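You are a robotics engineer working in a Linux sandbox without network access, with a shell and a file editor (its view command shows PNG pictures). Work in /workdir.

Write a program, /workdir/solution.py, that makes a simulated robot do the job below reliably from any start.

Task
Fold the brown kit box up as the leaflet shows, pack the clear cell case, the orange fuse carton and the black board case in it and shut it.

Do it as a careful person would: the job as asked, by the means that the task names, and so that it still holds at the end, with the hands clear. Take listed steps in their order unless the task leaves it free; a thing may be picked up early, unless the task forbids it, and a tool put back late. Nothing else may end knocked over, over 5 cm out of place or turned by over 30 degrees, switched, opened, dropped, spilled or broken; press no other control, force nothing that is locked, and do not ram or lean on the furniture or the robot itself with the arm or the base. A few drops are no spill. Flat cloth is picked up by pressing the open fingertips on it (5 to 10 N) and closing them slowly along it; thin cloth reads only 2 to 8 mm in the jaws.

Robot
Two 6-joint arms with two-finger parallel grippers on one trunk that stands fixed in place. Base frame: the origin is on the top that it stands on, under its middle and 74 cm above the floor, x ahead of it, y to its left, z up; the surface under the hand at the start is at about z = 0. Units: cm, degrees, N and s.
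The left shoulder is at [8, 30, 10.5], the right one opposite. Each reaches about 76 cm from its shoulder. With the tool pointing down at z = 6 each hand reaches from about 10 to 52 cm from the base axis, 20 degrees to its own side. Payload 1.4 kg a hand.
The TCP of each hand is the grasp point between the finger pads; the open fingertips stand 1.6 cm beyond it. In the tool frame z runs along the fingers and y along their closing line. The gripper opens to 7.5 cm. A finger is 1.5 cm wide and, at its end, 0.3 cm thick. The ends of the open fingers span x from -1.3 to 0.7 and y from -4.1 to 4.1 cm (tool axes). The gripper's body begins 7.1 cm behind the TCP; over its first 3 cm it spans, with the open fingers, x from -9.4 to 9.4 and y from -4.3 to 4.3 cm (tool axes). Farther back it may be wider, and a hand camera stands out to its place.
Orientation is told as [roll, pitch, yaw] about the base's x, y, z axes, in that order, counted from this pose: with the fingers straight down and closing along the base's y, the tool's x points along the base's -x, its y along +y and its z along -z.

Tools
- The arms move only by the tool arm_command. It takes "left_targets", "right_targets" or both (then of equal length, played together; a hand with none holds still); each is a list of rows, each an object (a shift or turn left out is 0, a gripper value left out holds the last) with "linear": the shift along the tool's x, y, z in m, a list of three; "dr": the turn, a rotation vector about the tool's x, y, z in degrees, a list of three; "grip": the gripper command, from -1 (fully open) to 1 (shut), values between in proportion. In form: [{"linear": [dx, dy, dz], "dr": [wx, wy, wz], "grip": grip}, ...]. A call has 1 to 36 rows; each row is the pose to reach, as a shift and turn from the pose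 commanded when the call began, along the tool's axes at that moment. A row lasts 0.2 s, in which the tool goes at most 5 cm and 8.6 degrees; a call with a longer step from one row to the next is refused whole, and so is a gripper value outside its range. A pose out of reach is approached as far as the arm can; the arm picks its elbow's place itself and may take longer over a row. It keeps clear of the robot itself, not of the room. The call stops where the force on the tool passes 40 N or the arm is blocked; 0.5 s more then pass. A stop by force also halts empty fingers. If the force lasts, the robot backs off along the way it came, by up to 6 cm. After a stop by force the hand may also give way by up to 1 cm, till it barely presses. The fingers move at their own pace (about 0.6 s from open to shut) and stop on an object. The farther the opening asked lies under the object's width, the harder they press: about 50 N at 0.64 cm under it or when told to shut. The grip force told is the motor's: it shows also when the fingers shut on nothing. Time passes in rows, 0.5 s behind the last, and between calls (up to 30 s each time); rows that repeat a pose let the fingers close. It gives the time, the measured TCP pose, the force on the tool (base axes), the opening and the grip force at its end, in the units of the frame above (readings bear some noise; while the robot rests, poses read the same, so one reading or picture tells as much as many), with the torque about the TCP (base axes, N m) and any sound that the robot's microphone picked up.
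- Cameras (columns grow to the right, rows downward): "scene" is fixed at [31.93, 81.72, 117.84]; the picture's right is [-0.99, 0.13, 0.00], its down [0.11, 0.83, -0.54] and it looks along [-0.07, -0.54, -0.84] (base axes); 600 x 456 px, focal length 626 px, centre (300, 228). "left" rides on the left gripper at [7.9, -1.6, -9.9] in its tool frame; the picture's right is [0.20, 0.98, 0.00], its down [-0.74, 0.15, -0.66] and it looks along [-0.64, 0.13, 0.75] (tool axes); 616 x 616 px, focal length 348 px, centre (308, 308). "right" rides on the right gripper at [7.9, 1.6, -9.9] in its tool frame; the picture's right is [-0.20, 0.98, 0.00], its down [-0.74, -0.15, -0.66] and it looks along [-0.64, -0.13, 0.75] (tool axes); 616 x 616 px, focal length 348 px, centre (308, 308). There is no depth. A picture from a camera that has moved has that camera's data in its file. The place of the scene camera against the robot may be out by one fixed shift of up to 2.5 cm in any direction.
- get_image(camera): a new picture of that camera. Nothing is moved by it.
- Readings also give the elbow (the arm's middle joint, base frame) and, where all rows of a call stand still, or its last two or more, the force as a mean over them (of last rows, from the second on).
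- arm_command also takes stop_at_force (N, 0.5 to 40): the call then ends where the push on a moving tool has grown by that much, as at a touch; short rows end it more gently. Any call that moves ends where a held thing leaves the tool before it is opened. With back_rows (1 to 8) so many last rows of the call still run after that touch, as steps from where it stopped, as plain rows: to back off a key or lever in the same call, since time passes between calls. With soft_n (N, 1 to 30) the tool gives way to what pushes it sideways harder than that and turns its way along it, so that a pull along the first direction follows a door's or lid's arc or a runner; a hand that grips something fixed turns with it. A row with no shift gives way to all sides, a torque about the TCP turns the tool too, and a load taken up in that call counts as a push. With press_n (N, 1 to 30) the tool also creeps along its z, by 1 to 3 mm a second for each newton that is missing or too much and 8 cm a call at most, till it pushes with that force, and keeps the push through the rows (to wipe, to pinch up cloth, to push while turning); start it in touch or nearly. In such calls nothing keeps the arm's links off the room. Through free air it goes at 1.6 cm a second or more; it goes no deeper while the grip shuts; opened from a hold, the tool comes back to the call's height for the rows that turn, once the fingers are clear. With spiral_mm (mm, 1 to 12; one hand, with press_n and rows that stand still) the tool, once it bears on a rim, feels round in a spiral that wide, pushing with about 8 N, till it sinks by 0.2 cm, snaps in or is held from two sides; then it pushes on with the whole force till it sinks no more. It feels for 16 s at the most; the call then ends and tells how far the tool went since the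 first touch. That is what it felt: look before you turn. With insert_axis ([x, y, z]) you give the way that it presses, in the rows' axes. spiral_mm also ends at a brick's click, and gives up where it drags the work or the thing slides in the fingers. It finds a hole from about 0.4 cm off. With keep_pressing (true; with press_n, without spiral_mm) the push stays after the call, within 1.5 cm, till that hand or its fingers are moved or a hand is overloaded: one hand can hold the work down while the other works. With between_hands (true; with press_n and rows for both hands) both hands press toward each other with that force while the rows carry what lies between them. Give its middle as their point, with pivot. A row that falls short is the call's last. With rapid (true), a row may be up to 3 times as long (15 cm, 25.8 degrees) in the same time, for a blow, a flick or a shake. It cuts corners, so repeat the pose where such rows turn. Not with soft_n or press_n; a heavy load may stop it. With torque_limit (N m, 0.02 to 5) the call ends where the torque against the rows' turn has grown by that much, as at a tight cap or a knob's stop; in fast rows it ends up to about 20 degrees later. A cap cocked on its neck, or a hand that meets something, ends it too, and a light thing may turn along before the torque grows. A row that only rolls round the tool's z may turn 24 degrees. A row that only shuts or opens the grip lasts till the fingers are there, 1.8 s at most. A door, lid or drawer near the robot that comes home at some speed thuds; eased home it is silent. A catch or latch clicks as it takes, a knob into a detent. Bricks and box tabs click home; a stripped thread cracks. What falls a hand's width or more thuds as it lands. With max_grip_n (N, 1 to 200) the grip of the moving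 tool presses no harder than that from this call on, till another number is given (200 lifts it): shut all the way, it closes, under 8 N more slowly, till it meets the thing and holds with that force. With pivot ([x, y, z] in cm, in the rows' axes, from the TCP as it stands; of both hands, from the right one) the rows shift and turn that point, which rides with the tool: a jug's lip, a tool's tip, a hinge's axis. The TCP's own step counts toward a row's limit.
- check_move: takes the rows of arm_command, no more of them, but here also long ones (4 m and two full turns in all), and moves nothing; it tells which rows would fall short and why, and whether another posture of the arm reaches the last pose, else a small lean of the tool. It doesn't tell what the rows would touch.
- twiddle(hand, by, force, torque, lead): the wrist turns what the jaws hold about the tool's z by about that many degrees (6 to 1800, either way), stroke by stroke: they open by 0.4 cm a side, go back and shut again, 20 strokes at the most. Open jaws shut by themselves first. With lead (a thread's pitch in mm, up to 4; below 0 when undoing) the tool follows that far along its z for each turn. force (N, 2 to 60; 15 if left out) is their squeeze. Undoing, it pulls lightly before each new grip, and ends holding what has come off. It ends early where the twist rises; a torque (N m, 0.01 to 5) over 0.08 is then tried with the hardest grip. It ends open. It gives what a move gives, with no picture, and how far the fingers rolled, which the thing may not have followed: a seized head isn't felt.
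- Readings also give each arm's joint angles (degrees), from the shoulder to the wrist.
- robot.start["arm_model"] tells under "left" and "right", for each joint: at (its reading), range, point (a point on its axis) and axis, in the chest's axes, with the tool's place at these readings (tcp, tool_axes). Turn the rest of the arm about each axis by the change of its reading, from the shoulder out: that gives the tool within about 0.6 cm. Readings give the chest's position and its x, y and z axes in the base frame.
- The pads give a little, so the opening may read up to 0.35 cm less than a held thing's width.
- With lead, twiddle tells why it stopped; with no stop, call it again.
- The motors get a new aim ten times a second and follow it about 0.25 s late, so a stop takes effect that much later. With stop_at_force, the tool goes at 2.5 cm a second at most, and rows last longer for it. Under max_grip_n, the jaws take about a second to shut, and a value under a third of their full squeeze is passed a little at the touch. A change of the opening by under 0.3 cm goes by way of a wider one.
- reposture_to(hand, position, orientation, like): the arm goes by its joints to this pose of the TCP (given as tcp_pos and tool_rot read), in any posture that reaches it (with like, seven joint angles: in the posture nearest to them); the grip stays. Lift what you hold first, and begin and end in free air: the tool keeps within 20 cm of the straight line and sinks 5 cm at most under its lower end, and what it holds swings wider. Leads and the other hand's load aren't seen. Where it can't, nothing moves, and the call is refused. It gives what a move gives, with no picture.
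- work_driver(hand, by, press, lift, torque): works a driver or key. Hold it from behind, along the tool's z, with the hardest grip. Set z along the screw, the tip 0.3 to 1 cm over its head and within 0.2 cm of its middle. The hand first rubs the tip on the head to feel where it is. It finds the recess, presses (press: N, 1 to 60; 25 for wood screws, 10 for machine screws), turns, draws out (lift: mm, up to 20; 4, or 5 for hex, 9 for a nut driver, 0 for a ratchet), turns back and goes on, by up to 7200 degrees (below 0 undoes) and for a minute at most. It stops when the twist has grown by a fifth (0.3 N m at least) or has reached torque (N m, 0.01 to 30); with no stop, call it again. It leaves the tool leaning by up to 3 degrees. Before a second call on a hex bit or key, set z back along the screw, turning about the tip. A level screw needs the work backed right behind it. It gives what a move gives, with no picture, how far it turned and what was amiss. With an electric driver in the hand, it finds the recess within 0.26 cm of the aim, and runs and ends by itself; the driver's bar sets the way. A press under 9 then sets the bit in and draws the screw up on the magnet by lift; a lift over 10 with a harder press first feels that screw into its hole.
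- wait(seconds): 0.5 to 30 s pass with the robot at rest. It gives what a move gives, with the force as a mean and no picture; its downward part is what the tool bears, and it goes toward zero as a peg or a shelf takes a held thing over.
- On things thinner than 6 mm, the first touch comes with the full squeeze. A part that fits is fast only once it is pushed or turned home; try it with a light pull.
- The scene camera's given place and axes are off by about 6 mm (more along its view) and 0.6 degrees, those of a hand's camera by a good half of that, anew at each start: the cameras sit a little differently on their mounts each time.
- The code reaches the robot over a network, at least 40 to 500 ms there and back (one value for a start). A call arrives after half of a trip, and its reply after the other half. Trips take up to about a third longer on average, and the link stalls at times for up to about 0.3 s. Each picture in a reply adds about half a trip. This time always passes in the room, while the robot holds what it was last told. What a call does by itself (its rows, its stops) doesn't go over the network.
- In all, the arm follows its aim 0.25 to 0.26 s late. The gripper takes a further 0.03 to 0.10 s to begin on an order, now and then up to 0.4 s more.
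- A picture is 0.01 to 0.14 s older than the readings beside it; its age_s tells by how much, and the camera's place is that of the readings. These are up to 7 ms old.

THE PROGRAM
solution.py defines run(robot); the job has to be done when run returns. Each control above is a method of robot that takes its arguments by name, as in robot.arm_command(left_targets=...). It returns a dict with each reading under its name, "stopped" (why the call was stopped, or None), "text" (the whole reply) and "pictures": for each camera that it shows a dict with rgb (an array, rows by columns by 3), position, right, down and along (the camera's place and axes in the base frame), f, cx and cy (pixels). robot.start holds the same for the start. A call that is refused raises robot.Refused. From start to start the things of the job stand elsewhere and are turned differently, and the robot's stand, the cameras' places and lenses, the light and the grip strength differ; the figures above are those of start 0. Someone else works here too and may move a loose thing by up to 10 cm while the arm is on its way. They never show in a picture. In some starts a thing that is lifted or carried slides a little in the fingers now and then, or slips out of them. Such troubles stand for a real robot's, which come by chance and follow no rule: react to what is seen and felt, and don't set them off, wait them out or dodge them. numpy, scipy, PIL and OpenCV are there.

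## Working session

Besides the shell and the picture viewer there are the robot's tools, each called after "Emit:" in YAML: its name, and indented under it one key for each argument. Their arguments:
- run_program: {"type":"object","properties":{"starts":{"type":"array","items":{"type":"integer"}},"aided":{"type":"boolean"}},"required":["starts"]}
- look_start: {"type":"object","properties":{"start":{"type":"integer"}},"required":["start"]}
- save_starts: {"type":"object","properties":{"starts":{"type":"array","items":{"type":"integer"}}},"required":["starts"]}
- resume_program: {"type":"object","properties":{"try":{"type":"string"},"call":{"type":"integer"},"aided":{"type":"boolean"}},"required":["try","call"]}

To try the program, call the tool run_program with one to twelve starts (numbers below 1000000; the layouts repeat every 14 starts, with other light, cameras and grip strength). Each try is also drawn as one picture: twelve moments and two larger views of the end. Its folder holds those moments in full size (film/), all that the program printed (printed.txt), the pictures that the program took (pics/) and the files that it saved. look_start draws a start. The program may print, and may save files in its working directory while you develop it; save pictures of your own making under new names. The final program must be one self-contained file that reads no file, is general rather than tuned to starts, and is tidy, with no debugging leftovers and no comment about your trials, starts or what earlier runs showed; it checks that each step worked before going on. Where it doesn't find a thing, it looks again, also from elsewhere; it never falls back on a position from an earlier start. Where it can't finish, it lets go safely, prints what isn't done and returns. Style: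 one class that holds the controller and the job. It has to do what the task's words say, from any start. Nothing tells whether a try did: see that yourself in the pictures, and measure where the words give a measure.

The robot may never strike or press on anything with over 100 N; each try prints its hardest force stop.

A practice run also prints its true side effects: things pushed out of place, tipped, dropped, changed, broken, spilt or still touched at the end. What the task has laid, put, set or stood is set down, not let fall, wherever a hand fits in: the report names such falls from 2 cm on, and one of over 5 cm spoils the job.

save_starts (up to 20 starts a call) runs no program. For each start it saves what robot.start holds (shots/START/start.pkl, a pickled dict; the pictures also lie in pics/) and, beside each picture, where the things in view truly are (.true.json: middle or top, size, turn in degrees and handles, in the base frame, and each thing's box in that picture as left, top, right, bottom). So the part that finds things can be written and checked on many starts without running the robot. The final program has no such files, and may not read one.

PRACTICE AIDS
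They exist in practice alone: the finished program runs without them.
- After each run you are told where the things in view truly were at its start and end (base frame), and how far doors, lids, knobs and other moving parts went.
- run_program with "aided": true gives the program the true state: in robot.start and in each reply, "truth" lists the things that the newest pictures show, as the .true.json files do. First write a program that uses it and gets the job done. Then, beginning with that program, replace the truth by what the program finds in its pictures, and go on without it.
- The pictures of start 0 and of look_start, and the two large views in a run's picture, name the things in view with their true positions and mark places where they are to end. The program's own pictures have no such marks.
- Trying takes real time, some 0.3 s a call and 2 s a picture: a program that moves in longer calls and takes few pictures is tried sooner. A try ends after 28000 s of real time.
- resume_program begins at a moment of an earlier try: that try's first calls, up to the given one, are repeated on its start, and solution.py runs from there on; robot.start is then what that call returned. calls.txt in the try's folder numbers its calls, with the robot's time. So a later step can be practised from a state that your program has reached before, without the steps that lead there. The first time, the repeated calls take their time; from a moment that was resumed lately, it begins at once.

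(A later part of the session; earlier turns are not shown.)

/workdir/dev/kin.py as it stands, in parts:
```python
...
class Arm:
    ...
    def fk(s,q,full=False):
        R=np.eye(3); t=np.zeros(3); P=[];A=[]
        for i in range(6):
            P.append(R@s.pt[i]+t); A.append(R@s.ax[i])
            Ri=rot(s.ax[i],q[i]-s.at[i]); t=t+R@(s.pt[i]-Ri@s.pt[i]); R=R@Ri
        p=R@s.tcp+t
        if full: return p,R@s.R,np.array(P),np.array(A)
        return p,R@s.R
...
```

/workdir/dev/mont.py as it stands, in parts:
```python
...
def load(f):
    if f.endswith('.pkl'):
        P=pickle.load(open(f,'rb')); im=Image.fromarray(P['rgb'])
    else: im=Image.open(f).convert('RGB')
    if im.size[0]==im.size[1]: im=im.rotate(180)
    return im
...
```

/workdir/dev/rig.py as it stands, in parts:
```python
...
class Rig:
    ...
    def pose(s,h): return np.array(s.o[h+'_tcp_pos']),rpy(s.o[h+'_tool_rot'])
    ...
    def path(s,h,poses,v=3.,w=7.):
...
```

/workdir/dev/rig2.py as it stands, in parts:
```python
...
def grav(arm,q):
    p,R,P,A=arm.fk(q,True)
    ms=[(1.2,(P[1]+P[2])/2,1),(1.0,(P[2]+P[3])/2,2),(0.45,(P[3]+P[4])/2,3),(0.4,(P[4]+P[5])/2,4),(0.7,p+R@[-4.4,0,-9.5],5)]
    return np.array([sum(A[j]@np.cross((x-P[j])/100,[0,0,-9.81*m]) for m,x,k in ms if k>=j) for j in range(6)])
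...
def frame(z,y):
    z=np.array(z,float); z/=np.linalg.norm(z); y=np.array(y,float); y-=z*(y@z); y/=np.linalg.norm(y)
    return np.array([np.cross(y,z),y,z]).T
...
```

View /tmp/m.png

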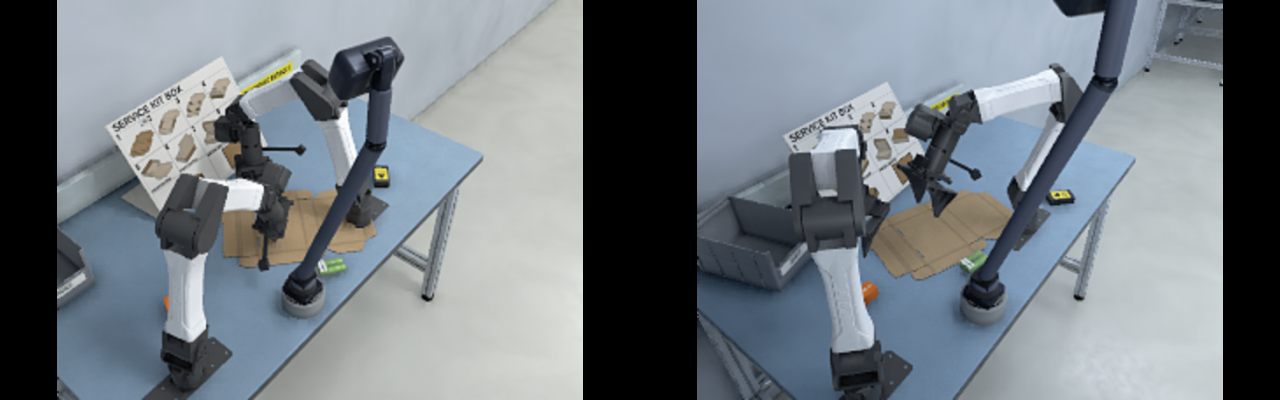

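```bash
mkdir -p /workdir/src && cd /workdir && cat > src/00_head.py <<'E'
"""Folds the kit box, packs the three things and shuts the lid.

Lengths are in cm, angles in degrees, forces in N. The box frame has its origin in the middle of the
box's floor, X toward the lid and Y to the left of that.
"""
from collections import namedtuple

import cv2
import numpy as np
from scipy import ndimage
from scipy.optimize import least_squares
from scipy.spatial.transform import Rotation

X, Y, Z = np.eye(3)
HANDS = ('left', 'right')
SIDE = {'left': 1, 'right': -1}
OTHER = {'left': 'right', 'right': 'left'}

# ---------------------------------------------------------------- the arms
JOINTS = [0, 1, 3, 4, 5, 6]
LIMITS = np.array([[-148, -88, 2, -88, 2, -118], [173, 118, 175, 88, 178, 118]], float)
STIFFNESS = np.array([80, 80, 80, 10, 10, 10.])          # N m per radian
FRICTION = np.array([.25, .65, .4, .55, .5, .45])         # degrees that a moving joint trails its aim
DOWN = np.diag([-1., 1, -1])
TIP = np.array([0, 0, 1.6])
OPEN = 7.5

# Balls round the links: link number, place in the link's axes, radius.
BALLS = np.array([
    [0, 0, 0, -2, 4.5], [1, 0, 0, 0, 4.5], [1, 0, 0, 7, 3.5], [1, 0, 0, 13, 3.5], [1, 0, 0, 20, 3.8],
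    [2, 0, 0, 0, 5], [2, 5, 0, 5, 4.4], [2, 11, 0, 6, 3.3], [2, 17, 0, 6, 3.3], [3, 0, 0, 0, 3.8],
    [3, 5, 0, -7.4, 3.8], [4, 0, 0, 0, 3.6], [5, -4.4, 0, -13, 3.6],
    [5, -1.8, 2.2, -8.4, 2.7], [5, -1.8, -2.2, -8.4, 2.7], [5, -6.8, 2.2, -8.4, 2.7], [5, -6.8, -2.2, -8.4, 2.7],
    [5, 3.8, -.9, -11.5, 1.3], [5, 8.4, -1.6, -10.4, 2.3],
    [5, -1.6, 1, -4.5, 2.3], [5, -1.6, -1, -4.5, 2.3], [5, -6, 1, -5, 2.1], [5, -6, -1, -5, 2.1],
    [5, -1.2, .3, -1.4, 1.7], [5, -1.2, -.3, -1.4, 1.7], [5, 0, .1, .8, .8], [5, 0, -.1, .8, .8]])
WRIST, CAMERA, FINGERS = 9, 17, 19                        # first ball of each group

# One point of a hand's way: fingertips' middle, tool axes, opening, force to exert, and which finger exerts it.
Way = namedtuple('Way', 'tip axes width force finger', defaults=(0., np.zeros(3), 0))


def vec(*values):
    return np.array(values, float)


def unit(v):
    return v / np.linalg.norm(v, axis=-1, keepdims=True)


def cos(degrees):
    return np.cos(np.radians(degrees))


def sin(degrees):
    return np.sin(np.radians(degrees))


def wrap(degrees):
    return (degrees + 180) % 360 - 180


def heading(degrees):
    return vec(cos(degrees), sin(degrees), 0)


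def apply(R, v):
    return (R @ np.asarray(v, float)[..., None])[..., 0]


def inverse(R):
    return np.swapaxes(R, -1, -2)


def about(axis, degrees):
    """Turn about a unit axis; degrees may be an array."""
    K = np.cross(np.eye(3), axis)
    a = np.radians(np.asarray(degrees, float))[..., None, None]
    return np.eye(3) + np.sin(a) * K + (1 - np.cos(a)) * (K @ K)


def spin(rotation_vector):
    angle = np.linalg.norm(rotation_vector)
    return about(np.asarray(rotation_vector) / angle, angle) if angle > 1e-12 else np.eye(3)


def spin_of(R):
    return Rotation.from_matrix(R).as_rotvec(degrees=True)


def tool_axes(along, closing):
    """Axes of a tool whose fingers point along one line and close as nearly as may be along another."""
    z = unit(along)
    y = unit(closing - z * (closing @ z))
    return np.array([np.cross(y, z), y, z]).T


def links(hand, q):
    """Origins and axes of the six links for joint angles q; the last is the TCP with the tool's axes."""
    side, q = SIDE[hand], np.asarray(q, float)
    R = [about(Z, -side * q[..., 0])]
    for axis, angle in ((Y, q[..., 1]), (Y, q[..., 2] - 90), (Y, q[..., 3] - 90), (X, side * (q[..., 4] - 90))):
        R.append(R[-1] @ about(axis, angle))
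    R.append(R[-1] @ about(Z, side * q[..., 5]) @ DOWN)
    p = [vec(6, 30 * side, 6.4) + 0 * R[0][..., 0]]
    for k, step in ((0, (2, 0, 4.1)), (1, (0, 0, 26.4)), (2, (24.5, 0, 6)), (3, (0, 0, -7.4)), (5, (4.4, 0, 16.6))):
        p.append(p[-1] + R[k] @ vec(*step))
    return np.stack(p, -2), np.stack(R, -3)


def joint_angles(hand, tcp, axes):
    """Joint angles for a pose of the TCP, and the cm by which it lies inside the arm's reach."""
    side = SIDE[hand]
    wrist = tcp - axes @ vec(4.4, 0, 16.6) - vec(6, 30 * side, 10.5)
    azimuth = np.degrees(np.arctan2(wrist[..., 1], wrist[..., 0]))
    M = about(Z, -azimuth) @ axes @ DOWN
    pitch = np.degrees(np.arctan2(M[..., 0, 2], M[..., 2, 2]))
    sway = -np.degrees(np.arcsin(np.clip(M[..., 1, 2], -1, 1)))
    roll = np.degrees(np.arctan2(M[..., 1, 0], M[..., 1, 1]))
    out = np.hypot(wrist[..., 0], wrist[..., 1]) - 2 + 7.4 * sin(pitch)
    up = wrist[..., 2] + 7.4 * cos(pitch)
    upper, fore = 26.4, np.hypot(24.5, 6)
    bend = np.arccos(np.clip((out ** 2 + up ** 2 - upper ** 2 - fore ** 2) / (2 * upper * fore), -1, 1))
    shoulder = np.degrees(np.arctan2(out, up) - np.arctan2(fore * np.sin(bend), upper + fore * np.cos(bend)))
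    elbow = np.degrees(bend + np.arctan2(6, 24.5))
    q = np.stack([-side * azimuth, shoulder, elbow, pitch + 180 - shoulder - elbow, 90 + side * sway, side * roll], -1)
    return q, upper + fore - np.hypot(out, up)


def joint_torques(hand, p, R, point, force):
    """Torques (N m) of a force at a point of the tool about the six joints."""
    side = SIDE[hand]
    axes = np.stack([-side * R[..., 0, :, 2], R[..., 1, :, 1], R[..., 2, :, 1], R[..., 3, :, 1],
                     side * R[..., 4, :, 0], side * R[..., 4, :, 2]], -2)
    arms = point[..., None, :] - p[..., [0, 1, 2, 3, 4, 4], :]
    return np.sum(axes * np.cross(arms, np.asarray(force, float)[..., None, :]), -1) / 100


def weight_torques(hand, q):
    p, R = links(hand, q)
    total = 0
    for link, kg in enumerate((1.2, 1., .45, .4), 1):
        middle = (p[..., link, :] + p[..., min(link + 1, 4), :]) / 2
        total = total + joint_torques(hand, p, R, middle, -9.81 * kg * Z) * (np.arange(6) <= link)
    return total + joint_torques(hand, p, R, p[..., 5, :] + R[..., 5, :, :] @ vec(-4.4, 0, -9.5), -9.81 * .7 * Z)


def balls(hand, q, width):
    """Middles of the balls that stand for an arm."""
    p, R = links(hand, q)
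    link = BALLS[:, 0].astype(int)
    local = np.broadcast_to(BALLS[:, 1:4], np.shape(q)[:-1] + (len(BALLS), 3)).copy()
    local[..., CAMERA:FINGERS, 1] *= SIDE[hand]
    local[..., FINGERS:, 1] += np.sign(BALLS[FINGERS:, 2]) * np.asarray(width, float)[..., None] / 2
    return p[..., link, :] + apply(R[..., link, :, :], local)


def gaps(a, radii_a, b, radii_b):
    """Least gap between two sets of balls."""
    squares = (a ** 2).sum(-1)[..., None] + (b ** 2).sum(-1)[..., None, :] - 2 * a @ inverse(b)
    return (np.sqrt(np.maximum(squares, 0)) - radii_a[:, None] - radii_b).min((-1, -2))


def block(middle, yaw, size, slope=0.):
    """Planes of an upright block standing on the table; its -Y face may lean back by slope."""
    R = about(Z, yaw)
    normals = np.array([R @ X, -R @ X, R @ Y, R @ (-Y * cos(slope) + Z * sin(slope)), Z])
    foot = vec(middle[0], middle[1], 0)
    points = foot + np.array([R @ X * size[0], -R @ X * size[0], R @ Y * size[1], -R @ Y * size[1], 2 * Z * size[2]]) / 2
    return normals, np.sum(normals * points, 1)

E
cat > /tmp/t.py <<'E'
import sys,pickle,json; sys.path.insert(0,'/workdir/dev')
exec(open('/workdir/src/00_head.py').read())
import kin,rig2
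st=pickle.load(open('/workdir/shots/9/start.pkl','rb'))
rng=np.random.default_rng(0)
for h in HANDS:
    a=kin.Arm(st,h); q=rng.uniform([-60,-20,40,-60,30,-100],[60,60,130,80,150,100],(5,6))
    p,R=links(h,q); print(max(np.abs(a.fk(x)[0]-p[i,5]).max() for i,x in enumerate(q)),max(np.abs(a.fk(x)[1]-R[i,5]).max() for i,x in enumerate(q)))
    print(np.abs(joint_angles(h,p[:,5],R[:,5])[0]-q).max(), weight_torques(h,q[0]).round(2), rig2.grav(a,q[0]).round(2))
    q=np.array(st[h+'_joint angles'])[JOINTS]; print(links(h,q)[0][5].round(2),st[h+'_tcp_pos'])
    print(pickle.load(open(f'/workdir/dev/cal9_{h}.pkl','rb'))['x'].round(2))
import glob
for k in range(14):
    T={}
    for f in glob.glob(f'/workdir/shots/{k}/pics/*.true.json'):
        J=json.load(open(f)); 
        for t in (J if isinstance(J,list) else J['things']): T[t['name']]=t
    print(k,*[f"{n.split()[-1][:4]}({T[n]['centre'][0]:.0f},{T[n]['centre'][1]:.0f},{T[n]['yaw']:.0f})" if n in T else '-' for n in ('brown kit box','leaflet','parts bin','clear cell case','orange fuse carton','black board case')])
E
python3 /tmp/t.py
```

```text
0.03154555144783444 0.00010837757128823178
360.00000000000006 [ 0.    2.59  2.36 -0.29  0.29  0.  ] [ 0.    2.41  2.19 -0.46  0.33  0.  ]
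[39.88 29.51 12.63] [39.86, 29.52, 12.61]
[ 0.11  0.33  0.88  0.79  1.37  1.4  -0.1  -0.31 -0.14  0.06 -0.05  0.07  0.    0.03 -0.13  0.66  0.78 -0.03 -0.16 -0.03 -0.01 -0.01 -0.01 -0.04  0.15  0.57  0.39  0.
 -0.    0.    0.11 -1.07 -0.11  1.11 -0.58 -1.51]
0.03209982690952273 0.00011880218615389904
2.842170943040401e-14 [ 0.    6.83  5.26  1.4  -0.01  0.  ] [ 0.    6.94  5.37  1.51 -0.01  0.  ]
[ 39.42 -29.54  12.65] [39.42, -29.55, 12.66]
[ 0.15  0.08  2.16 -3.93  0.44 -0.8   0.05  0.06  0.18 -0.02  0.05 -0.03 -0.    0.03 -0.2   0.9   1.41  0.   -0.14 -0.01 -0.01 -0.05 -0.04 -0.03  0.47 -0.08 -1.31  0.
 -0.    0.   -0.02 -0.97  0.15 -5.16  1.15  1.26]
0 box(16,15,-101) leaf(49,-5,-136) bin(77,22,-135) case(25,38,-162) cart(35,31,-146) case(9,-11,-166)
1 box(32,38,-26) - - case(52,60,-26) cart(54,50,-25) case(18,2,77)
2 box(24,33,157) leaf(56,4,-139) - case(32,51,-12) cart(48,35,147) case(0,18,-95)
3 box(35,34,170) leaf(49,-2,-125) - case(37,56,108) cart(56,49,1) case(12,4,128)
4 box(25,30,-141) - - case(29,53,-65) cart(52,43,10) case(20,3,98)
5 box(26,34,-131) leaf(61,10,-133) - case(53,42,121) cart(35,50,-114) case(12,16,-89)
6 box(29,31,-137) leaf(53,-4,-133) - case(54,50,-45) cart(34,54,-21) case(10,17,-45)
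7 box(27,20,-98) - - case(52,34,-41) cart(44,41,139) case(11,5,-116)
8 box(30,26,162) - - case(50,37,-80) cart(44,60,115) case(5,14,-124)
9 box(21,-14,139) leaf(55,-16,-85) bin(54,35,-90) case(1,-12,148) cart(20,22,-114) case(11,-47,38)
10 box(25,-12,161) leaf(54,-17,-83) bin(54,25,-90) case(9,-9,170) cart(23,15,180) case(4,-47,-43)
11 box(20,16,-46) leaf(51,1,-126) - case(27,46,118) cart(52,32,139) case(0,13,-7)
12 box(27,33,81) leaf(55,9,-142) - case(29,59,152) cart(45,48,-30) case(9,9,-133)
13 box(28,30,-81) leaf(57,6,-141) - case(44,53,92) cart(58,43,-95) case(17,8,-9)
```

```bash
cd /workdir && python3 - <<'E'
s=open('src/00_head.py').read()
s=s.replace("    q = np.stack([-side * azimuth, shoulder, elbow, pitch + 180 - shoulder - elbow, 90 + side * sway, side * roll], -1)\n",
"    nod = wrap(pitch + 180 - shoulder - elbow)\n    q = np.stack([-side * azimuth, shoulder, elbow, nod, 90 + side * sway, side * roll], -1)\n")
open('src/00_head.py','w').write(s)
E
cat > src/05_box.py <<'E'

# ---------------------------------------------------------------- the box
CARD = .3
Panel = namedtuple('Panel', 'parent hinge outward outline')


def both_halves(half):
    return half + [(x, -y) for x, y in half[::-1]]


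def cut_panels():
    """The blank as it lies flat: each panel with its parent, a point of its crease, the way it runs on, its outline."""
    panels = {'floor': (None, (0, 0), X, both_halves([(6.4, 9.15), (-6.4, 9.15)])),
              'front': ('floor', (-6.4, 0), -X, both_halves([(-6.4, 9.15), (-10.33, 9.15)])),
              'rim': ('front', (-10.33, 0), -X, both_halves([(-10.33, 8.87), (-11.02, 8.86)])),
              'inner': ('rim', (-11.02, 0), -X, both_halves([(-11.02, 8.86), (-14.57, 8.59), (-14.58, 6.9), (-14.87, 6.7),
                                                             (-14.87, 3.5), (-14.58, 3.3)])),
              'back': ('floor', (6.4, 0), X, both_halves([(10.3, 8.95), (6.4, 8.95)])),
              'lid': ('back', (10.3, 0), X, both_halves([(22.13, 8.7), (10.3, 8.7)])),
              'flap': ('lid', (22.13, 0), X, both_halves([(25.15, 7.04), (22.13, 8.17)]))}
    for name, s in SIDE.items():
        def flip(points):
            return [(x, y * s) for x, y in points[::s]]
        side = name + ' side'
        panels[side] = ('floor', (0, 9.15 * s), Y * s, flip([(6.05, 9.15), (6.05, 13.03), (-6.05, 13.03), (-6.05, 9.15)]))
        panels[name + ' front ear'] = (side, (-6.05, 11 * s), -X, flip(
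            [(-6.05, 9.45), (-6.05, 12.83), (-8.96, 12.83), (-11, 11.82), (-11, 9.45)]))
        panels[name + ' back ear'] = (side, (6.05, 11 * s), X, flip(
            [(10.8, 9.45), (10.8, 11.81), (8.76, 12.82), (6.05, 12.82), (6.05, 9.45)]))
        panels[name + ' wing'] = ('lid', (17.3, 8.7 * s), Y * s, flip(
            [(21.44, 8.7), (20.27, 11.76), (14.37, 11.76), (12.78, 10.96), (11.44, 9.92), (10.84, 8.7)]))
    return {name: Panel(parent, vec(*hinge, CARD / 2), outward, np.array([(x, y, CARD / 2) for x, y in outline]))
            for name, (parent, hinge, outward, outline) in panels.items()}


PANELS = cut_panels()


def frame_of(pose):
    """Axes and origin of something that lies on the table at (x, y, yaw)."""
    return about(Z, pose[2]), vec(pose[0], pose[1], 0)


def panel_frames(pose, folds):
    """For each panel, the turn and shift that take it from the flat blank to its place."""
    frames = {'floor': frame_of(pose)}
    for name, panel in PANELS.items():
        if panel.parent:
            R, t = frames[panel.parent]
            fold = about(np.cross(panel.outward, Z), folds.get(name, 0.))
            frames[name] = R @ fold, t + R @ (panel.hinge - fold @ panel.hinge)
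    return frames


def spread(outline, step):
    """Points along a flat outline and over its inside."""
    points = [a + (b - a) * k for a, b in zip(outline, np.roll(outline, -1, 0))
              for k in np.arange(0, 1, 1 / np.ceil(np.linalg.norm(b - a) / step))]
    low, high = outline.min(0), outline.max(0)
    contour = outline[:, :2].astype(np.float32)
    points += [vec(x, y, low[2]) for x in np.arange(low[0] + step, high[0], step)
               for y in np.arange(low[1] + step, high[1], step) if cv2.pointPolygonTest(contour, (x, y), True) > step / 3]
    return np.array(points)


PANEL_POINTS = {name: spread(panel.outline, 1.8) for name, panel in PANELS.items()}


def box_points(pose, folds, without=()):
    return np.vstack([PANEL_POINTS[name] @ R.T + t for name, (R, t) in panel_frames(pose, folds).items()
                      if name not in without])


def placed(ways, pose):
    """Ways given in the box frame, in the robot's frame."""
    R, t = frame_of(pose)
    return [w._replace(tip=R @ w.tip + t, axes=R @ w.axes, force=R @ w.force) for w in ways]


def stacked(ways):
    """The fields of a list of ways as arrays."""
    return Way(*(np.array(field, float) for field in zip(*ways)))


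def between(start, ways, step, turn=6., newtons=3.):
    """The ways with as many points between them as keep each row within a step, a turn and a change of force."""
    rows = []
    for end in ways:
        rotation = spin_of(inverse(start.axes) @ end.axes)
        count = max(np.linalg.norm(end.tip - start.tip) / step, np.linalg.norm(rotation) / turn,
                    np.linalg.norm(end.force - start.force) / newtons, abs(end.width - start.width) / 1.5)
        count = max(1, int(np.ceil(count - 1e-6)))
        for k in np.arange(1, count + 1) / count:
            rows.append(Way(start.tip + (end.tip - start.tip) * k, start.axes @ spin(rotation * k),
                            start.width + (end.width - start.width) * k,
                            start.force + (end.force - start.force) * k, end.finger))
        start = end
    return rows


def pad(point, push, finger, tilt=4., width=OPEN, force=np.zeros(3), lean=0.):
    """The pose that has the end of one finger's inner face at a point, facing the way of the push."""
    across = push * cos(tilt) + Z * sin(tilt)
    axes = about(across, lean) @ tool_axes(push * sin(tilt) - Z * cos(tilt), -finger * across)
    return Way(point + across * width / 2, axes, width, force, finger)


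def leaning(azimuth, lean, roll):
    """Axes of a tool whose wrist stands off toward an azimuth, rolled about its fingers."""
    return about(Z, azimuth) @ about(Y, lean) @ about(Z, roll) @ DOWN


class Trouble(Exception):
    """A step cannot be done."""

E
cat > src/10_motion.py <<'E'

class BoxPacker:
    """Moves the two arms, looks through the cameras and does the job."""

    def __init__(self, robot):
        self.robot = robot
        self.readings = robot.start
        self.errors = {hand: np.zeros(24) for hand in HANDS}
        self.sent = {hand: self.read_angles(hand) for hand in HANDS}
        self.wanted = dict(self.sent)
        self.trailing = {hand: np.zeros(6) for hand in HANDS}
        self.aim = {hand: self.here(hand) for hand in HANDS}
        self.random = np.random.default_rng(0)
        self.blocks = []
        self.pose = None
        self.folds = {}

    # ------------------------------------------------------------ where the hands are
    def read_angles(self, hand):
        """The joint angles, taken from the finer readings of the TCP."""
        axes = Rotation.from_euler('xyz', self.readings[hand + '_tool_rot'], degrees=True).as_matrix() @ DOWN
        return joint_angles(hand, vec(*self.readings[hand + '_tcp_pos']), axes)[0]

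    def tool(self, hand, q, errors=None):
        """True place of the TCP and true tool axes at joint readings q."""
        e = self.errors[hand] if errors is None else errors
        p, R = links(hand, q + e[:6] + e[6:12] * weight_torques(hand, q))
        stand, foot = spin(e[12:15]), vec(6, 30 * SIDE[hand], 6.4)
        return (p[..., 5, :] - foot) @ stand.T + foot + e[15:18], stand @ R[..., 5, :, :] @ spin(e[18:21])

    def angles(self, hand, tip, axes):
        """Joint readings at which the fingertips truly have this pose, and how far that is within reach."""
        e = self.errors[hand]
        stand, foot = spin(e[12:15]), vec(6, 30 * SIDE[hand], 6.4)
        q, reach = joint_angles(hand, (tip - axes @ TIP - foot - e[15:18]) @ stand + foot,
                                stand.T @ axes @ spin(-e[18:21]))
        return q - e[:6] - e[6:12] * weight_torques(hand, q - e[:6]), reach

    def way_at(self, hand, q, width):
        tcp, axes = self.tool(hand, q)
        return Way(tcp + axes @ TIP, axes, width)

    def here(self, hand):
        return self.way_at(hand, self.read_angles(hand), min(self.readings[hand + '_gripper_width'], OPEN))

    def strain(self, hand, q, rows):
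        """Degrees by which the soft joints must be led past q to exert the rows' forces."""
        p, R = links(hand, q)
        contact = TIP + (rows.finger * rows.width / 2)[..., None] * Y
        point = p[..., 5, :] + apply(R[..., 5, :, :], contact)
        return np.degrees(joint_torques(hand, p, R, point, rows.force) / STIFFNESS)

    # ------------------------------------------------------------ room to move
    def room(self, hand, q, width, points=None):
        """Least gap of an arm to the table, the trunk, its own base, the fixed things and some points."""
        middle, radius = balls(hand, q, width), BALLS[:, 4]
        body, own = self.body_room(hand, middle), slice(WRIST, -4)
        gap = np.minimum(body, (middle[..., own, 2] - radius[own]).min(-1) + .7)
        for normals, offsets in self.blocks:
            gap = np.minimum(gap, ((middle[..., 4:, :] @ normals.T - offsets).max(-1) - radius[4:]).min(-1))
        if points is not None and len(points):
            gap = np.minimum(gap, gaps(middle[..., WRIST:, :], radius[WRIST:], points, np.zeros(len(points))))
        return gap

    @staticmethod
    def body_room(hand, middle):
        radius = BALLS[:, 4]
        trunk = np.hypot(middle[..., 0] + .2 * np.maximum(middle[..., 2] - 10, 0), middle[..., 1]) - radius - 5.5
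        base = gaps(middle[..., WRIST + 1:, :], radius[WRIST + 1:], middle[..., :5, :], radius[:5])
        return np.minimum(trunk.min(-1), base - 1)

    def rate(self, hand, rows, points=None):
        """How much room (cm) the rows leave, and the arm's balls at them, both as it stands and as it is led."""
        q, reach = self.angles(hand, rows.tip, rows.axes)
        led = q + self.strain(hand, q, rows)
        true = q + self.errors[hand][:6]
        margin = np.minimum(np.minimum(led, q) - LIMITS[0], LIMITS[1] - np.maximum(led, q)).min(-1) / 3
        stiff = (np.minimum(q[..., 2], led[..., 2]) - 25) / 3
        led_balls = balls(hand, led, rows.width)
        room = np.min([margin, stiff, reach * 5, self.room(hand, true, rows.width, points),
                       self.body_room(hand, led_balls)], 0)
        return room, np.stack([balls(hand, true, rows.width), led_balls])

    def other_arm(self, hand):
        other = OTHER[hand]
        width = self.aim[other].width
        return np.vstack([balls(other, self.wanted[other], width), balls(other, self.sent[other], width)])

    # ------------------------------------------------------------ moving
    def send(self, paths, **options):
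        """Plays lists of (joint angles, opening) for one or both hands; tells whether all rows ran."""
        poses = {}
        for hand, (q, width) in paths.items():
            q, width = np.vstack([self.sent[hand], q]), np.r_[width[0], width]
            p, R = links(hand, q)
            steps = np.linalg.norm(np.diff(p[:, 5], axis=0), axis=1) / 4.2
            turns = np.linalg.norm(spin_of(inverse(R[:-1, 5]) @ R[1:, 5]), axis=1) / 7.5
            counts = np.ceil(np.maximum(np.maximum(steps, turns), .1)).astype(int)
            at = np.concatenate([k + np.arange(1, n + 1) / n for k, n in enumerate(counts)])
            poses[hand] = np.array([np.interp(at, np.arange(len(q)), column) for column in (*q.T, width)]).T
        length = max(map(len, poses.values()))
        for first in range(0, length, 36):
            targets, last = {}, {}
            for hand, rows in poses.items():
                rows = rows[np.minimum(np.arange(first, min(first + 36, length)), len(rows) - 1)]
                p0, R0 = (x[5] for x in links(hand, self.sent[hand]))
                p, R = (x[:, 5] for x in links(hand, rows[:, :6]))
                grips = np.clip(1 - 2 * rows[:, 6] / OPEN, -1, 1)
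                targets[hand + '_targets'] = [{'linear': list(map(float, shift)), 'dr': list(map(float, turn)), 'grip': float(grip)}
                                              for shift, turn, grip in zip((p - p0) @ R0 / 100, spin_of(R0.T @ R), grips)]
                last[hand] = rows[-1, :6]
            self.readings = self.robot.arm_command(**targets, **options)
            if self.readings['stopped'] or 'out of reach' in self.readings['text']:
                for hand in poses:
                    self.sent[hand] = self.wanted[hand] = self.read_angles(hand)
                    self.aim[hand] = self.here(hand)
                return False
            self.sent.update(last)
        return True

    def lead(self, hand, q):
        """The joint aims that bring the joints to q against their friction."""
        aims = []
        for row in q:
            self.trailing[hand] = np.clip(self.trailing[hand] + (row - self.wanted[hand]) / .15, -1, 1)
            self.wanted[hand] = row
            aims.append(row + self.trailing[hand] * FRICTION)
        return np.array(aims)

    def move(self, ways, step=2., **options):
        """Takes the fingertips of one or both hands along ways in the robot's frame."""
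        paths = {}
        for hand, list_ in ways.items():
            rows = between(self.aim[hand], list_, step)
            self.aim[hand], rows = rows[-1], stacked(rows)
            q = self.angles(hand, rows.tip, rows.axes)[0]
            paths[hand] = self.lead(hand, q) + self.strain(hand, q, rows), rows.width
        return self.send(paths, **options)

    def work(self, ways, step=2., **options):
        """The same for ways in the box frame."""
        return self.move({hand: placed(list_, self.pose) for hand, list_ in ways.items()}, step, **options)

    def rise(self, hand, height, width=None):
        """Eases off and takes the fingertips straight up."""
        now = self.aim[hand]._replace(force=0 * Z)
        up = now._replace(tip=vec(now.tip[0], now.tip[1], max(height, now.tip[2])))
        return self.move({hand: [now, up] + ([] if width is None else [up._replace(width=width)])})

    def pause(self, seconds):
        self.readings = self.robot.wait(seconds=seconds)

    def obstacles(self):
        points = box_points(self.pose, self.folds)
        return points[points[:, 2] > .8]

    def route(self, hand, goal, width):
        """Joint angles that lead to the goal through free air, or None."""
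        other, points, start = self.other_arm(hand), self.obstacles(), self.wanted[hand]

        def free_room(q):
            true = q + self.errors[hand][:6]
            middle = balls(hand, true, width)
            return np.min([self.room(hand, true, width, points), middle[:, -2:, 2].min(1) - 2,
                           gaps(middle, BALLS[:, 4], other, np.tile(BALLS[:, 4], 2)) - 1], 0)

        def line(a, b):
            return np.linspace(a, b, int(np.abs(b - a).max() / 3) + 2)

        def is_free(q):
            near = np.min([ends[k] - .3 + np.abs(q - end).max(1) / 10 for k, end in enumerate((start, goal))], 0)
            return (free_room(q) > np.minimum(1.5, near)).all()

        ends = free_room(np.array([start, goal]))
        if is_free(line(start, goal)):
            return line(start, goal)[1:]
        for scatter in np.linspace(8, 40, 600):
            count = self.random.integers(1, 3)
            stops = np.linspace(start, goal, count + 2)[1:-1] if scatter < 20 or count == 1 else np.array([start, goal])
            stops = stops + self.random.normal(size=stops.shape) * scatter * vec(.6, .6, .6, 1, 1, 1) + vec(0, -scatter / 2, 0, 0, 0, 0)
            corners = [start, *np.clip(stops, LIMITS[0] + vec(5, 40, 30, 5, 20, 5), LIMITS[1] - vec(5, 5, 25, 3, 20, 5)), goal]
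            q = np.vstack([line(a, b)[1:] for a, b in zip(corners, corners[1:])])
            if is_free(q[::4]) and is_free(q):
                return q
        return None

    def travel(self, hand, way):
        """Takes a hand to a pose in the robot's frame by any free route."""
        goal = self.angles(hand, way.tip, way.axes)[0]
        q = self.route(hand, goal, max(way.width, self.aim[hand].width))
        if q is None:
            raise Trouble(f'the {hand} arm has no free way')
        self.aim[hand] = way._replace(force=0 * Z)
        if not self.send({hand: (self.lead(hand, q[::-2][::-1]), np.full(len(q[::2]), way.width))}):
            raise Trouble(f'the {hand} arm was stopped on its way')

    def park(self, hand):
        """Folds an arm up over its base, out of the way."""
        self.travel(hand, self.way_at(hand, vec(0, -35, 85, 75, 90, 0), self.aim[hand].width))

E
cat > /tmp/t.py <<'E'
for f in ('00_head','05_box','10_motion'): exec(open(f'/workdir/src/{f}.py').read())
for q in ([0,-35,85,75,90,0],[0,-45,100,85,90,0],[0,-50,105,88,90,0],[0,-30,100,85,90,0]):
    p,R=links('left',q); print(q,p.round(0).tolist(),R[5][:,2].round(2), balls('left',np.array(q,float),7.5)[18].round(1))
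print(len(box_points((0,0,0),{})))
E
python3 /tmp/t.py
```

```text
[0, -35, 85, 75, 90, 0] [[6.0, 30.0, 6.0], [8.0, 30.0, 10.0], [-7.0, 30.0, 32.0], [8.0, 30.0, 52.0], [14.0, 30.0, 48.0], [25.0, 30.0, 35.0]] [ 0.82  0.   -0.57] [11.6 28.4 34.2]
[0, -45, 100, 85, 90, 0] [[6.0, 30.0, 6.0], [8.0, 30.0, 10.0], [-11.0, 30.0, 29.0], [6.0, 30.0, 48.0], [11.0, 30.0, 42.0], [18.0, 30.0, 27.0]] [ 0.64  0.   -0.77] [ 4.9 28.4 29.5]
[0, -50, 105, 88, 90, 0] [[6.0, 30.0, 6.0], [8.0, 30.0, 10.0], [-12.0, 30.0, 27.0], [4.0, 30.0, 46.0], [9.0, 30.0, 41.0], [15.0, 30.0, 25.0]] [ 0.6  0.  -0.8] [ 2.4 28.4 27.9]
[0, -30, 100, 85, 90, 0] [[6.0, 30.0, 6.0], [8.0, 30.0, 10.0], [-5.0, 30.0, 33.0], [16.0, 30.0, 47.0], [19.0, 30.0, 41.0], [22.0, 30.0, 24.0]] [ 0.42  0.   -0.91] [ 9.9 28.4 29.6]
484
```

```bash
cd /workdir && python3 - <<'E'
s=open('src/05_box.py').read()
s=s.replace('''class Trouble(Exception):''','''def arc(hinge, push, angle, radius):
    """A point of a panel that has been raised by an angle from lying flat against the push."""
    return hinge + (Z * sin(angle) - push * cos(angle)) * radius


def normal(push, angle):
    """The way in which such a panel moves on."""
    return push * sin(angle) + Z * cos(angle)


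def prise_ways(hinge, push, length, squeeze, finger):
    """Raises a flat panel a little, by the friction of a finger that is pushed hard against its edge."""
    def at(angle, radius, height, force=0 * Z):
        return pad(arc(hinge, push, angle, radius) + Z * height, push, finger, force=force)

    lift = [at(a, length, -.12, -squeeze * arc(0, push, a, 1) + (1.2 + min(4.5, .3 * a)) * normal(push, a))
            for a in (5, 10, 15, 22, 28)]
    return {'down': [at(0, length + 1.2, 6), at(0, length + .8, .5), at(0, length + .6, -.15, -6 * Z)],
            'bite': [at(0, length, -.15, squeeze * push - 6 * Z)],
            'lift': [at(0, length, -.15, squeeze * push)] + lift,
            'let go': [at(28, length, -.1), at(28, length + 1.2, -.1), at(0, length + 1, .2)]}


def crease_ways(hinge, push, length, angle, finger, rest):
    """Sweeps a panel that stands a little off the table over to an angle, and follows it back to its rest."""
    def at(a, force=0 * Z, clear=0.):
        point = arc(hinge, push, a, length - 1) - .15 * normal(push, a)
        if a < 88:
            point = arc(hinge, push, a, length) - Z - .15 * push
        return pad(vec(point[0], point[1], max(point[2], .25)) - clear * push, push, finger, 10,
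                   np.interp(a, (40, 90), (OPEN, 5)), force)

    sweep = [at(a, 8 * push + 2 * Z if a < 40 else 4.5 * normal(push, a) + 1.5 * push)
             for a in (*np.arange(20, angle - 5, 15), angle)]
    back = [at(a, clear=.4) for a in (*np.arange(angle - 20, rest, -20), rest - 15)]
    return {'sweep': [at(0, clear=1)] + sweep, 'back': back + [back[-1]._replace(tip=back[-1].tip + 5 * Z)]}


def ear_ways(side, end, angle, facing, follow):
    """Leads an ear round its upright crease with the shut fingertips."""
    def at(a, clear=0., newtons=0., height=2.):
        along, outside = end * X * cos(a) - side * Y * sin(a), side * Y * cos(a) + end * X * sin(a)
        turned = facing + follow * (a - 75)
        behind = side * Y * cos(turned) + end * X * sin(turned)
        point = vec(6.05 * end, 9.45 * side, height) + 3.3 * along + (.6 + clear) * outside
        return Way(point, tool_axes(-Z, np.cross(Z, behind)), 0., -newtons * outside)

    back = [at(a, .2) for a in (angle - 25, angle - 50, 65)]
    return {'down': [at(0, 1.2, height=7), at(0, 1.2)],
            'sweep': [at(a, newtons=4.5) for a in (*np.arange(15, angle - 5, 20), angle)],
            'back': back + [at(65, .2, height=7)]}


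def front_ways(y, finger):
    """Raises the front wall, rolls its end over the ears and pinches the two walls together."""
    def at(x, z, width, push=0., tilt=4.):
        return pad(vec(x, y, z), X, finger, tilt, width, push * X)

    return {'raise': [at(-15.6, .25, OPEN, 0, 10), at(-13.6, .25, OPEN, 6, 10), at(-12, 1.2, OPEN, 6, 10),
                      at(-9.5, 3.2, 6, 4), at(-7.5, 4.3, 5, 3), at(-6.1, 4.8, 5, 3)],
            'behind': [at(-11.5, 4.8, OPEN), at(-11.5, 9.5, OPEN), at(-15.5, 9.5, 3.6), at(-15.5, 5.2, 3.6)],
            'roll': [at(-11, 5.2, 3.6, 2, 0), at(-7.6, 5.2, 3.6, 3, 0), at(-7.6, 3.5, 3.6, 0, 0), at(-7.6, 1.3, 3.2, 0, 0)],
            'pinch': [at(-6.05, 1.3, 0, 0, 0)],
            'off': [at(-7.5, 1.3, 3, 0, 0), at(-7.5, 7, 3, 0, 0)]}


def lid_ways(y, finger, reach):
    """Gets a finger under the end of the lid and stands it up."""
    hinge = vec(6.4, y, .15)
    sweep = [pad(arc(hinge, -X, a, r), -X, finger, 40, OPEN, 1.5 * normal(-X, a))
             for a, r in ((8, reach - 2), *((a, reach - 3) for a in (20, 35, 50, 65, 80, 98)))]
    back = [pad(arc(hinge, -X, a, r), -X, finger, 40) for a, r in ((80, reach - 3), (62, reach - 2), (55, reach + 2))]
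    return {'raise': [pad(hinge + (reach + 1.5) * X + h * Z, -X, finger, 40) for h in (5, .2)] + sweep, 'back': back}


def shut_ways(y, finger):
    """Swings the lid over and presses it down."""
    def at(angle, radius, tilt, newtons):
        tip = arc(vec(6.4, y, 4.1), -X, angle, radius) - .3 * normal(-X, angle)
        return pad(tip, -X, finger, tilt, 0., newtons * normal(-X, angle))

    behind = pad(arc(vec(6.4, y, .15), -X, 38, 12), -X, finger, 60, 0.)
    return {'swing': [behind, at(55, 8.5, 55, 1), at(80, 8, 50, 2), at(110, 8, 45, 2), at(135, 8, 35, 2), at(160, 8, 30, 3)],
            'press': [at(180, 8, 25, 12)]}


def holds(points, newtons, pull=0 * Z):
    """Ways in which the shut fingertips can press on some points of the card."""
    return [Way(vec(*point, CARD), leaning(azimuth, lean, roll), 0., pull - newtons * Z)
            for point in points for lean in (15, 30, 45) for azimuth in range(0, 360, 30) for roll in range(-135, 136, 45)]


class Trouble(Exception):''')
open('src/05_box.py','w').write(s)
E
cat > src/20_plans.py <<'E'
    # ------------------------------------------------------------ choosing hands and postures
    def best_plan(self, pose, options, folds, enough=2.):
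        """Of (stages, ways to hold the box) options, the one with most room: room, hand, stages, hold."""
        points = box_points(pose, folds)
        points = points[points[:, 2] > 1.5]
        rated = []
        for stages, hold in options:
            ways = [way for stage in stages.values() for way in stage]
            rows = stacked(placed(ways, pose))
            for hand in HANDS:
                room, arm = self.rate(hand, rows)
                rated.append((room.min(), hand, stages, hold, arm[:, :, 7:].reshape(-1, 3), 2 * len(ways)))
        best, known = (-9., None, None, None), {}
        for room, hand, stages, hold, arm, count in sorted(rated, key=lambda r: -r[0]):
            room = min(room, enough)
            if room <= best[0] + .05 or room < -1:
                break
            if hold is None:
                return room, hand, stages, None
            if (id(hold), hand) not in known:
                R, t = frame_of(pose)
                rows = hold._replace(tip=hold.tip @ R.T + t, axes=R @ hold.axes, force=hold.force @ R.T)
                held, holder = self.rate(OTHER[hand], rows)
                usable = np.flatnonzero(held > -1)
                if len(points) and len(usable):
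                    held[usable] = np.minimum(held[usable], 1 + gaps(holder[0, usable, WRIST:-2], BALLS[WRIST:-2, 4],
                                                                     points, np.zeros(len(points))))
                known[id(hold), hand] = held, holder
            held, holder = known[id(hold), hand]
            usable = np.flatnonzero(held > max(best[0], -1))
            if len(usable):
                apart = gaps(holder[:, usable, 7:], BALLS[7:, 4], arm, np.tile(BALLS[7:, 4], count)).min(0)
                scores = np.minimum(np.minimum(held[usable], apart - 1), room) - 1.5 * (1 + hold.axes[usable, 2, 2])
                if scores.max() > best[0]:
                    best = scores.max(), hand, stages, Way(*(field[usable[scores.argmax()]] for field in hold))
        return best

    @staticmethod
    def options(step):
        """The ways in which a step may be done, each with the ways of holding the box meanwhile."""
        side = SIDE.get(step.split()[0])
        found = []
        if step.endswith(('side', 'wing')):
            wing = step.endswith('wing')
            length, squeeze, angle = (3.06, 19, 155) if wing else (3.88, 16, 133)
            for x in (16, 18.5) if wing else (-3, 0, 3):
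                hinge, push = vec(x, PANELS[step].hinge[1], .15), -side * Y
                hold = stacked(holds([(x, -3 * side), (x, -5 * side)], 27, -6 * push))
                found += [({**prise_ways(hinge, push, length, squeeze, f), **crease_ways(hinge, push, length, angle, f, 80)}, hold)
                          for f in (1, -1)]
        elif step.endswith('ear'):
            end = -1 if 'front' in step else 1
            hold = stacked(holds([(-end * 3, -side * 3), (-end * 3, side * 3), (-end * 8, 0), (end * 2, -side * 4)], 22))
            found = [(ear_ways(side, end, 140, facing, follow), hold)
                     for facing, follow in ((75, 0), (105, 0), (55, .4), (90, .4), (125, .4))]
        elif step == 'front':
            for f in (1, -1):
                hold = stacked(holds([(3, -2), (3, 2)], 24, -4 * X))
                found.append(({**prise_ways(vec(-10.7, 1.2 * f, .15), X, 3.88, 13, f), **front_ways(1.2 * f, f)}, hold))
        elif step == 'back':
            hold = stacked(holds([(-1.5, -3), (-1.5, 3), (2, 0)], 27, 6 * X))
            found = [({**prise_ways(vec(22.13, y, .15), -X, 3.02, 19, f), **lid_ways(y, f, 18.7)}, hold)
                     for f in (1, -1) for y in (-3, 0, 3)]
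        elif step == 'flap':
            hold = stacked(holds([(13, -4), (13, 0), (13, 4)], 20))
            found = [(crease_ways(vec(22.13, y, .15), -X, 3.02, 135, f, 80), hold) for f in (1, -1) for y in (-4, 0, 4)]
        elif step == 'shut':
            hold = stacked([Way(vec(-5.9, y, 4.25), leaning(180 + swing, lean, roll), 0., -10 * Z)
                            for y in (-4, 0, 4) for swing in (-30, -15, 0, 15, 30) for lean in (35, 45) for roll in (-90, 90)])
            found = [(shut_ways(y, f), hold) for f in (1, -1) for y in (-4, 0, 4)]
        return found

E
cat > dev/load.py <<'E'
import glob,pickle,json,time,sys
for _f in [None]:
    _src=''.join(open(f).read() for f in sorted(glob.glob('/workdir/src/*.py')))
    exec(compile(_src,'/workdir/build.py','exec')); open('/workdir/build.py','w').write(_src)
np.set_printoptions(precision=2,suppress=True,linewidth=170)
class Fake:
    def __init__(s,k): s.start=pickle.load(open(f'/workdir/shots/{k}/start.pkl','rb'))
def truths(k):
    T={}
    for f in glob.glob(f'/workdir/shots/{k}/pics/*.true.json'):
        J=json.load(open(f))
        for t in (J if isinstance(J,list) else J['things']): T[t['name']]=t
    return T
def blocks_of(T):
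    B=[]
    if 'leaflet' in T: t=T['leaflet']; B.append(block(t['centre'],t['yaw'],t['size'],22))
    if 'parts bin' in T: t=T['parts bin']; B.append(block(t['centre'],t['yaw'],t['size']))
    return B
E
cat > /tmp/st.py <<'E'
exec(open('/workdir/dev/load.py').read())
g=BoxPacker(Fake(0))
g.blocks=[b for k in (0,3,6,9,10) for b in blocks_of(truths(k))]
S={'left side':80,'right side':80}; Ea={f'{a} {b} ear':80 for a in HANDS for b in ('front','back')}; Fr={'front':90,'rim':90,'inner':90}
steps={'left side':{'right side':80},'right side':{'left side':80},**{e:{**S,**{k:80 for k in Ea if k!=e}} for e in Ea},'front':{**S,**Ea},'back':{**S,**Ea,**Fr},'left wing':{**S,**Ea,**Fr,'right wing':90},'right wing':{**S,**Ea,**Fr,'left wing':90},'flap':{**S,**Ea,**Fr,'left wing':90,'right wing':90},'shut':{}}
O={s:g.options(s) for s in steps}
def flat_room(pose):
    P=box_points(pose,{})
    return min(np.hypot(P[:,0],P[:,1]).min()-5.5,*[(P@n.T-o).max(1).min() for n,o in g.blocks])
def ev(pose): return [g.best_plan(pose,O[s],f)[:2] for s,f in steps.items()]
if __name__=='__main__':
  t=time.time()
  for pose in [(27,14,-120),(24,16,-105),(24,10,-100),(25,2,-90),(25,10,70)]:
    print(pose,round(flat_room(pose),1),' '.join(f'{(h or "-")[0]}{r:.1f}' for r,h in ev(pose)))
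  print(time.time()-t)
E
OMP_NUM_THREADS=1 python3 /tmp/st.py
```

```text
(27, 14, -120) -0.1 l-1.1 l0.1 --9.0 l1.8 l1.9 l1.9 --9.0 r1.7 r-0.8 --9.0 r1.7 r1.7
(24, 16, -105) 1.9 l-0.7 l-0.6 l-0.5 l1.8 --9.0 l1.0 l1.6 r1.3 r-1.2 r-1.4 r1.7 r1.7
(24, 10, -100) -2.3 l-0.2 l0.4 --9.0 l1.4 l-0.4 l1.3 l1.4 r1.8 --9.0 l-0.7 r1.7 r1.7
(25, 2, -90) -6.0 --9.0 l0.8 --9.0 --9.0 r1.8 l1.8 l1.4 --9.0 --9.0 r-5.5 --9.0 r1.0
(25, 10, 70) -1.2 l0.9 l-0.8 l0.7 l1.7 l1.8 --9.0 r1.1 --9.0 l-0.1 --9.0 l0.5 --9.0
8.567215919494629
```

```bash
cd /workdir && sed -i 's/arm\[:, :, 7:\]/arm[:, :, WRIST:]/; s/gaps(holder\[:, usable, 7:\], BALLS\[7:, 4\], arm, np.tile(BALLS\[7:, 4\], count))/gaps(holder[:, usable], BALLS[:, 4], arm, np.tile(BALLS[WRIST:, 4], count))/' src/20_plans.py && cat > /tmp/scan.py <<'E'
import sys
__name__='x'
exec(open('/tmp/st.py').read())
part=int(sys.argv[1]); out={}
poses=[(x,y,a) for a in range(-180,180,15) for x in range(18,37,3) for y in range(-6,31,4)]
poses=[p for p in poses if flat_room(p)>0]
print(len(poses),flush=True)
for p in poses[part::2]:
    out[p]=ev(p); pickle.dump(out,open(f'/tmp/scan{part}.pkl','wb'))
E
export OMP_NUM_THREADS=1 OPENBLAS_NUM_THREADS=1; (python3 /tmp/scan.py 0 & python3 /tmp/scan.py 1; wait); cat > /tmp/show.py <<'E'
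import pickle,numpy as np,itertools
D={}
for k in (0,1): D.update(pickle.load(open(f'/tmp/scan{k}.pkl','rb')))
P=list(D); M=np.array([[r for r,h in D[p]] for p in P])
names='Ls Rs LFe LBe RFe RBe front back Lw Rw flap shut'.split()
print('count>0.5',dict(zip(names,(M>.5).sum(0).tolist())))
def top(cols,n=4):
    m=M[:,cols].min(1)
    for i in np.argsort(-m)[:n]: print('  ',P[i],' '.join(f'{(h or "-")[0]}{r:.1f}' for r,h in D[P[i]]))
for cols in ([0,1],[2,3,4,5],[0,1,2,3,4,5,6],[8,9],[7,8,9,10,11]):
    print([names[c] for c in cols]); top(cols)
E
python3 /tmp/show.py
```

```text
261
261
count>0.5 {'Ls': 3, 'Rs': 17, 'LFe': 104, 'LBe': 65, 'RFe': 123, 'RBe': 89, 'front': 52, 'back': 31, 'Lw': 6, 'Rw': 0, 'flap': 91, 'shut': 38}
['Ls', 'Rs']
   (21, 14, 150) r0.3 l0.7 r1.8 r0.5 --9.0 --9.0 l0.1 --9.0 --9.0 --9.0 --9.0 --9.0
   (27, 10, 150) r0.3 l0.4 l0.5 r1.9 l-0.6 --9.0 --9.0 --9.0 r-0.8 --9.0 --9.0 --9.0
   (24, 10, 150) r0.3 l0.8 l1.6 r0.9 l-0.6 --9.0 l0.3 --9.0 --9.0 --9.0 --9.0 --9.0
   (21, 10, 150) r0.3 l0.9 l1.9 --9.0 l1.4 --9.0 l0.4 --9.0 --9.0 --9.0 --9.0 --9.0
['LFe', 'LBe', 'RFe', 'RBe']
   (24, 10, 75) l0.4 l-0.4 l0.4 l0.1 l1.9 l-0.5 r1.4 --9.0 l-0.2 --9.0 l1.2 l-1.3
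   (24, 22, 75) --9.0 l-1.3 l0.7 l-0.5 l1.8 l-0.5 l-3.3 --9.0 l-2.7 --9.0 l0.1 --9.0
   (24, 22, -105) l-1.3 --9.0 l-0.5 l1.8 l-0.5 l0.7 l1.6 r1.2 l-0.9 --9.0 r1.7 r1.7
   (24, 26, 75) --9.0 l-1.3 l-0.5 l0.4 l1.3 l-0.5 l-3.8 --9.0 --9.0 --9.0 --9.0 --9.0
['Ls', 'Rs', 'LFe', 'LBe', 'RFe', 'RBe', 'front']
   (24, 10, 75) l0.4 l-0.4 l0.4 l0.1 l1.9 l-0.5 r1.4 --9.0 l-0.2 --9.0 l1.2 l-1.3
   (21, 18, 150) r-0.3 l0.2 r1.7 r-0.6 --9.0 --9.0 l-0.3 --9.0 --9.0 --9.0 --9.0 --9.0
   (21, 26, 150) r-0.4 l-0.0 l-0.5 --9.0 --9.0 l0.5 l-0.7 --9.0 --9.0 --9.0 --9.0 --9.0
   (24, 10, 150) r0.3 l0.8 l1.6 r0.9 l-0.6 --9.0 l0.3 --9.0 --9.0 --9.0 --9.0 --9.0
['Lw', 'Rw']
   (18, 22, -75) l-0.9 --9.0 l1.9 l1.8 --9.0 l-1.1 --9.0 r1.8 l-0.7 l-0.3 r1.6 r1.6
   (18, 26, -75) l-1.1 --9.0 l1.9 l1.8 --9.0 l-1.0 --9.0 r1.2 l-0.7 l-0.0 l1.9 r1.7
   (27, 30, -105) --9.0 l0.7 --9.0 l0.4 l1.8 l-1.0 l-0.2 r-0.2 l-0.8 l-0.6 r1.1 --9.0
   (18, 30, -75) l-1.0 --9.0 l1.9 l0.9 --9.0 --9.0 --9.0 --9.0 l-0.8 l-0.7 r1.2 r-2.7
['back', 'Lw', 'Rw', 'flap', 'shut']
   (18, 22, -75) l-0.9 --9.0 l1.9 l1.8 --9.0 l-1.1 --9.0 r1.8 l-0.7 l-0.3 r1.6 r1.6
   (18, 26, -75) l-1.1 --9.0 l1.9 l1.8 --9.0 l-1.0 --9.0 r1.2 l-0.7 l-0.0 l1.9 r1.7
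   (27, 22, -105) l-1.9 l-0.6 --9.0 l1.8 l1.9 l1.8 l-0.2 r1.2 l-0.8 l-0.3 r1.6 r1.7
   (24, 26, -105) l-1.3 --9.0 l-0.5 l1.3 l0.4 l-0.5 l1.5 r1.2 l-0.9 l-0.6 r1.2 r1.7
```

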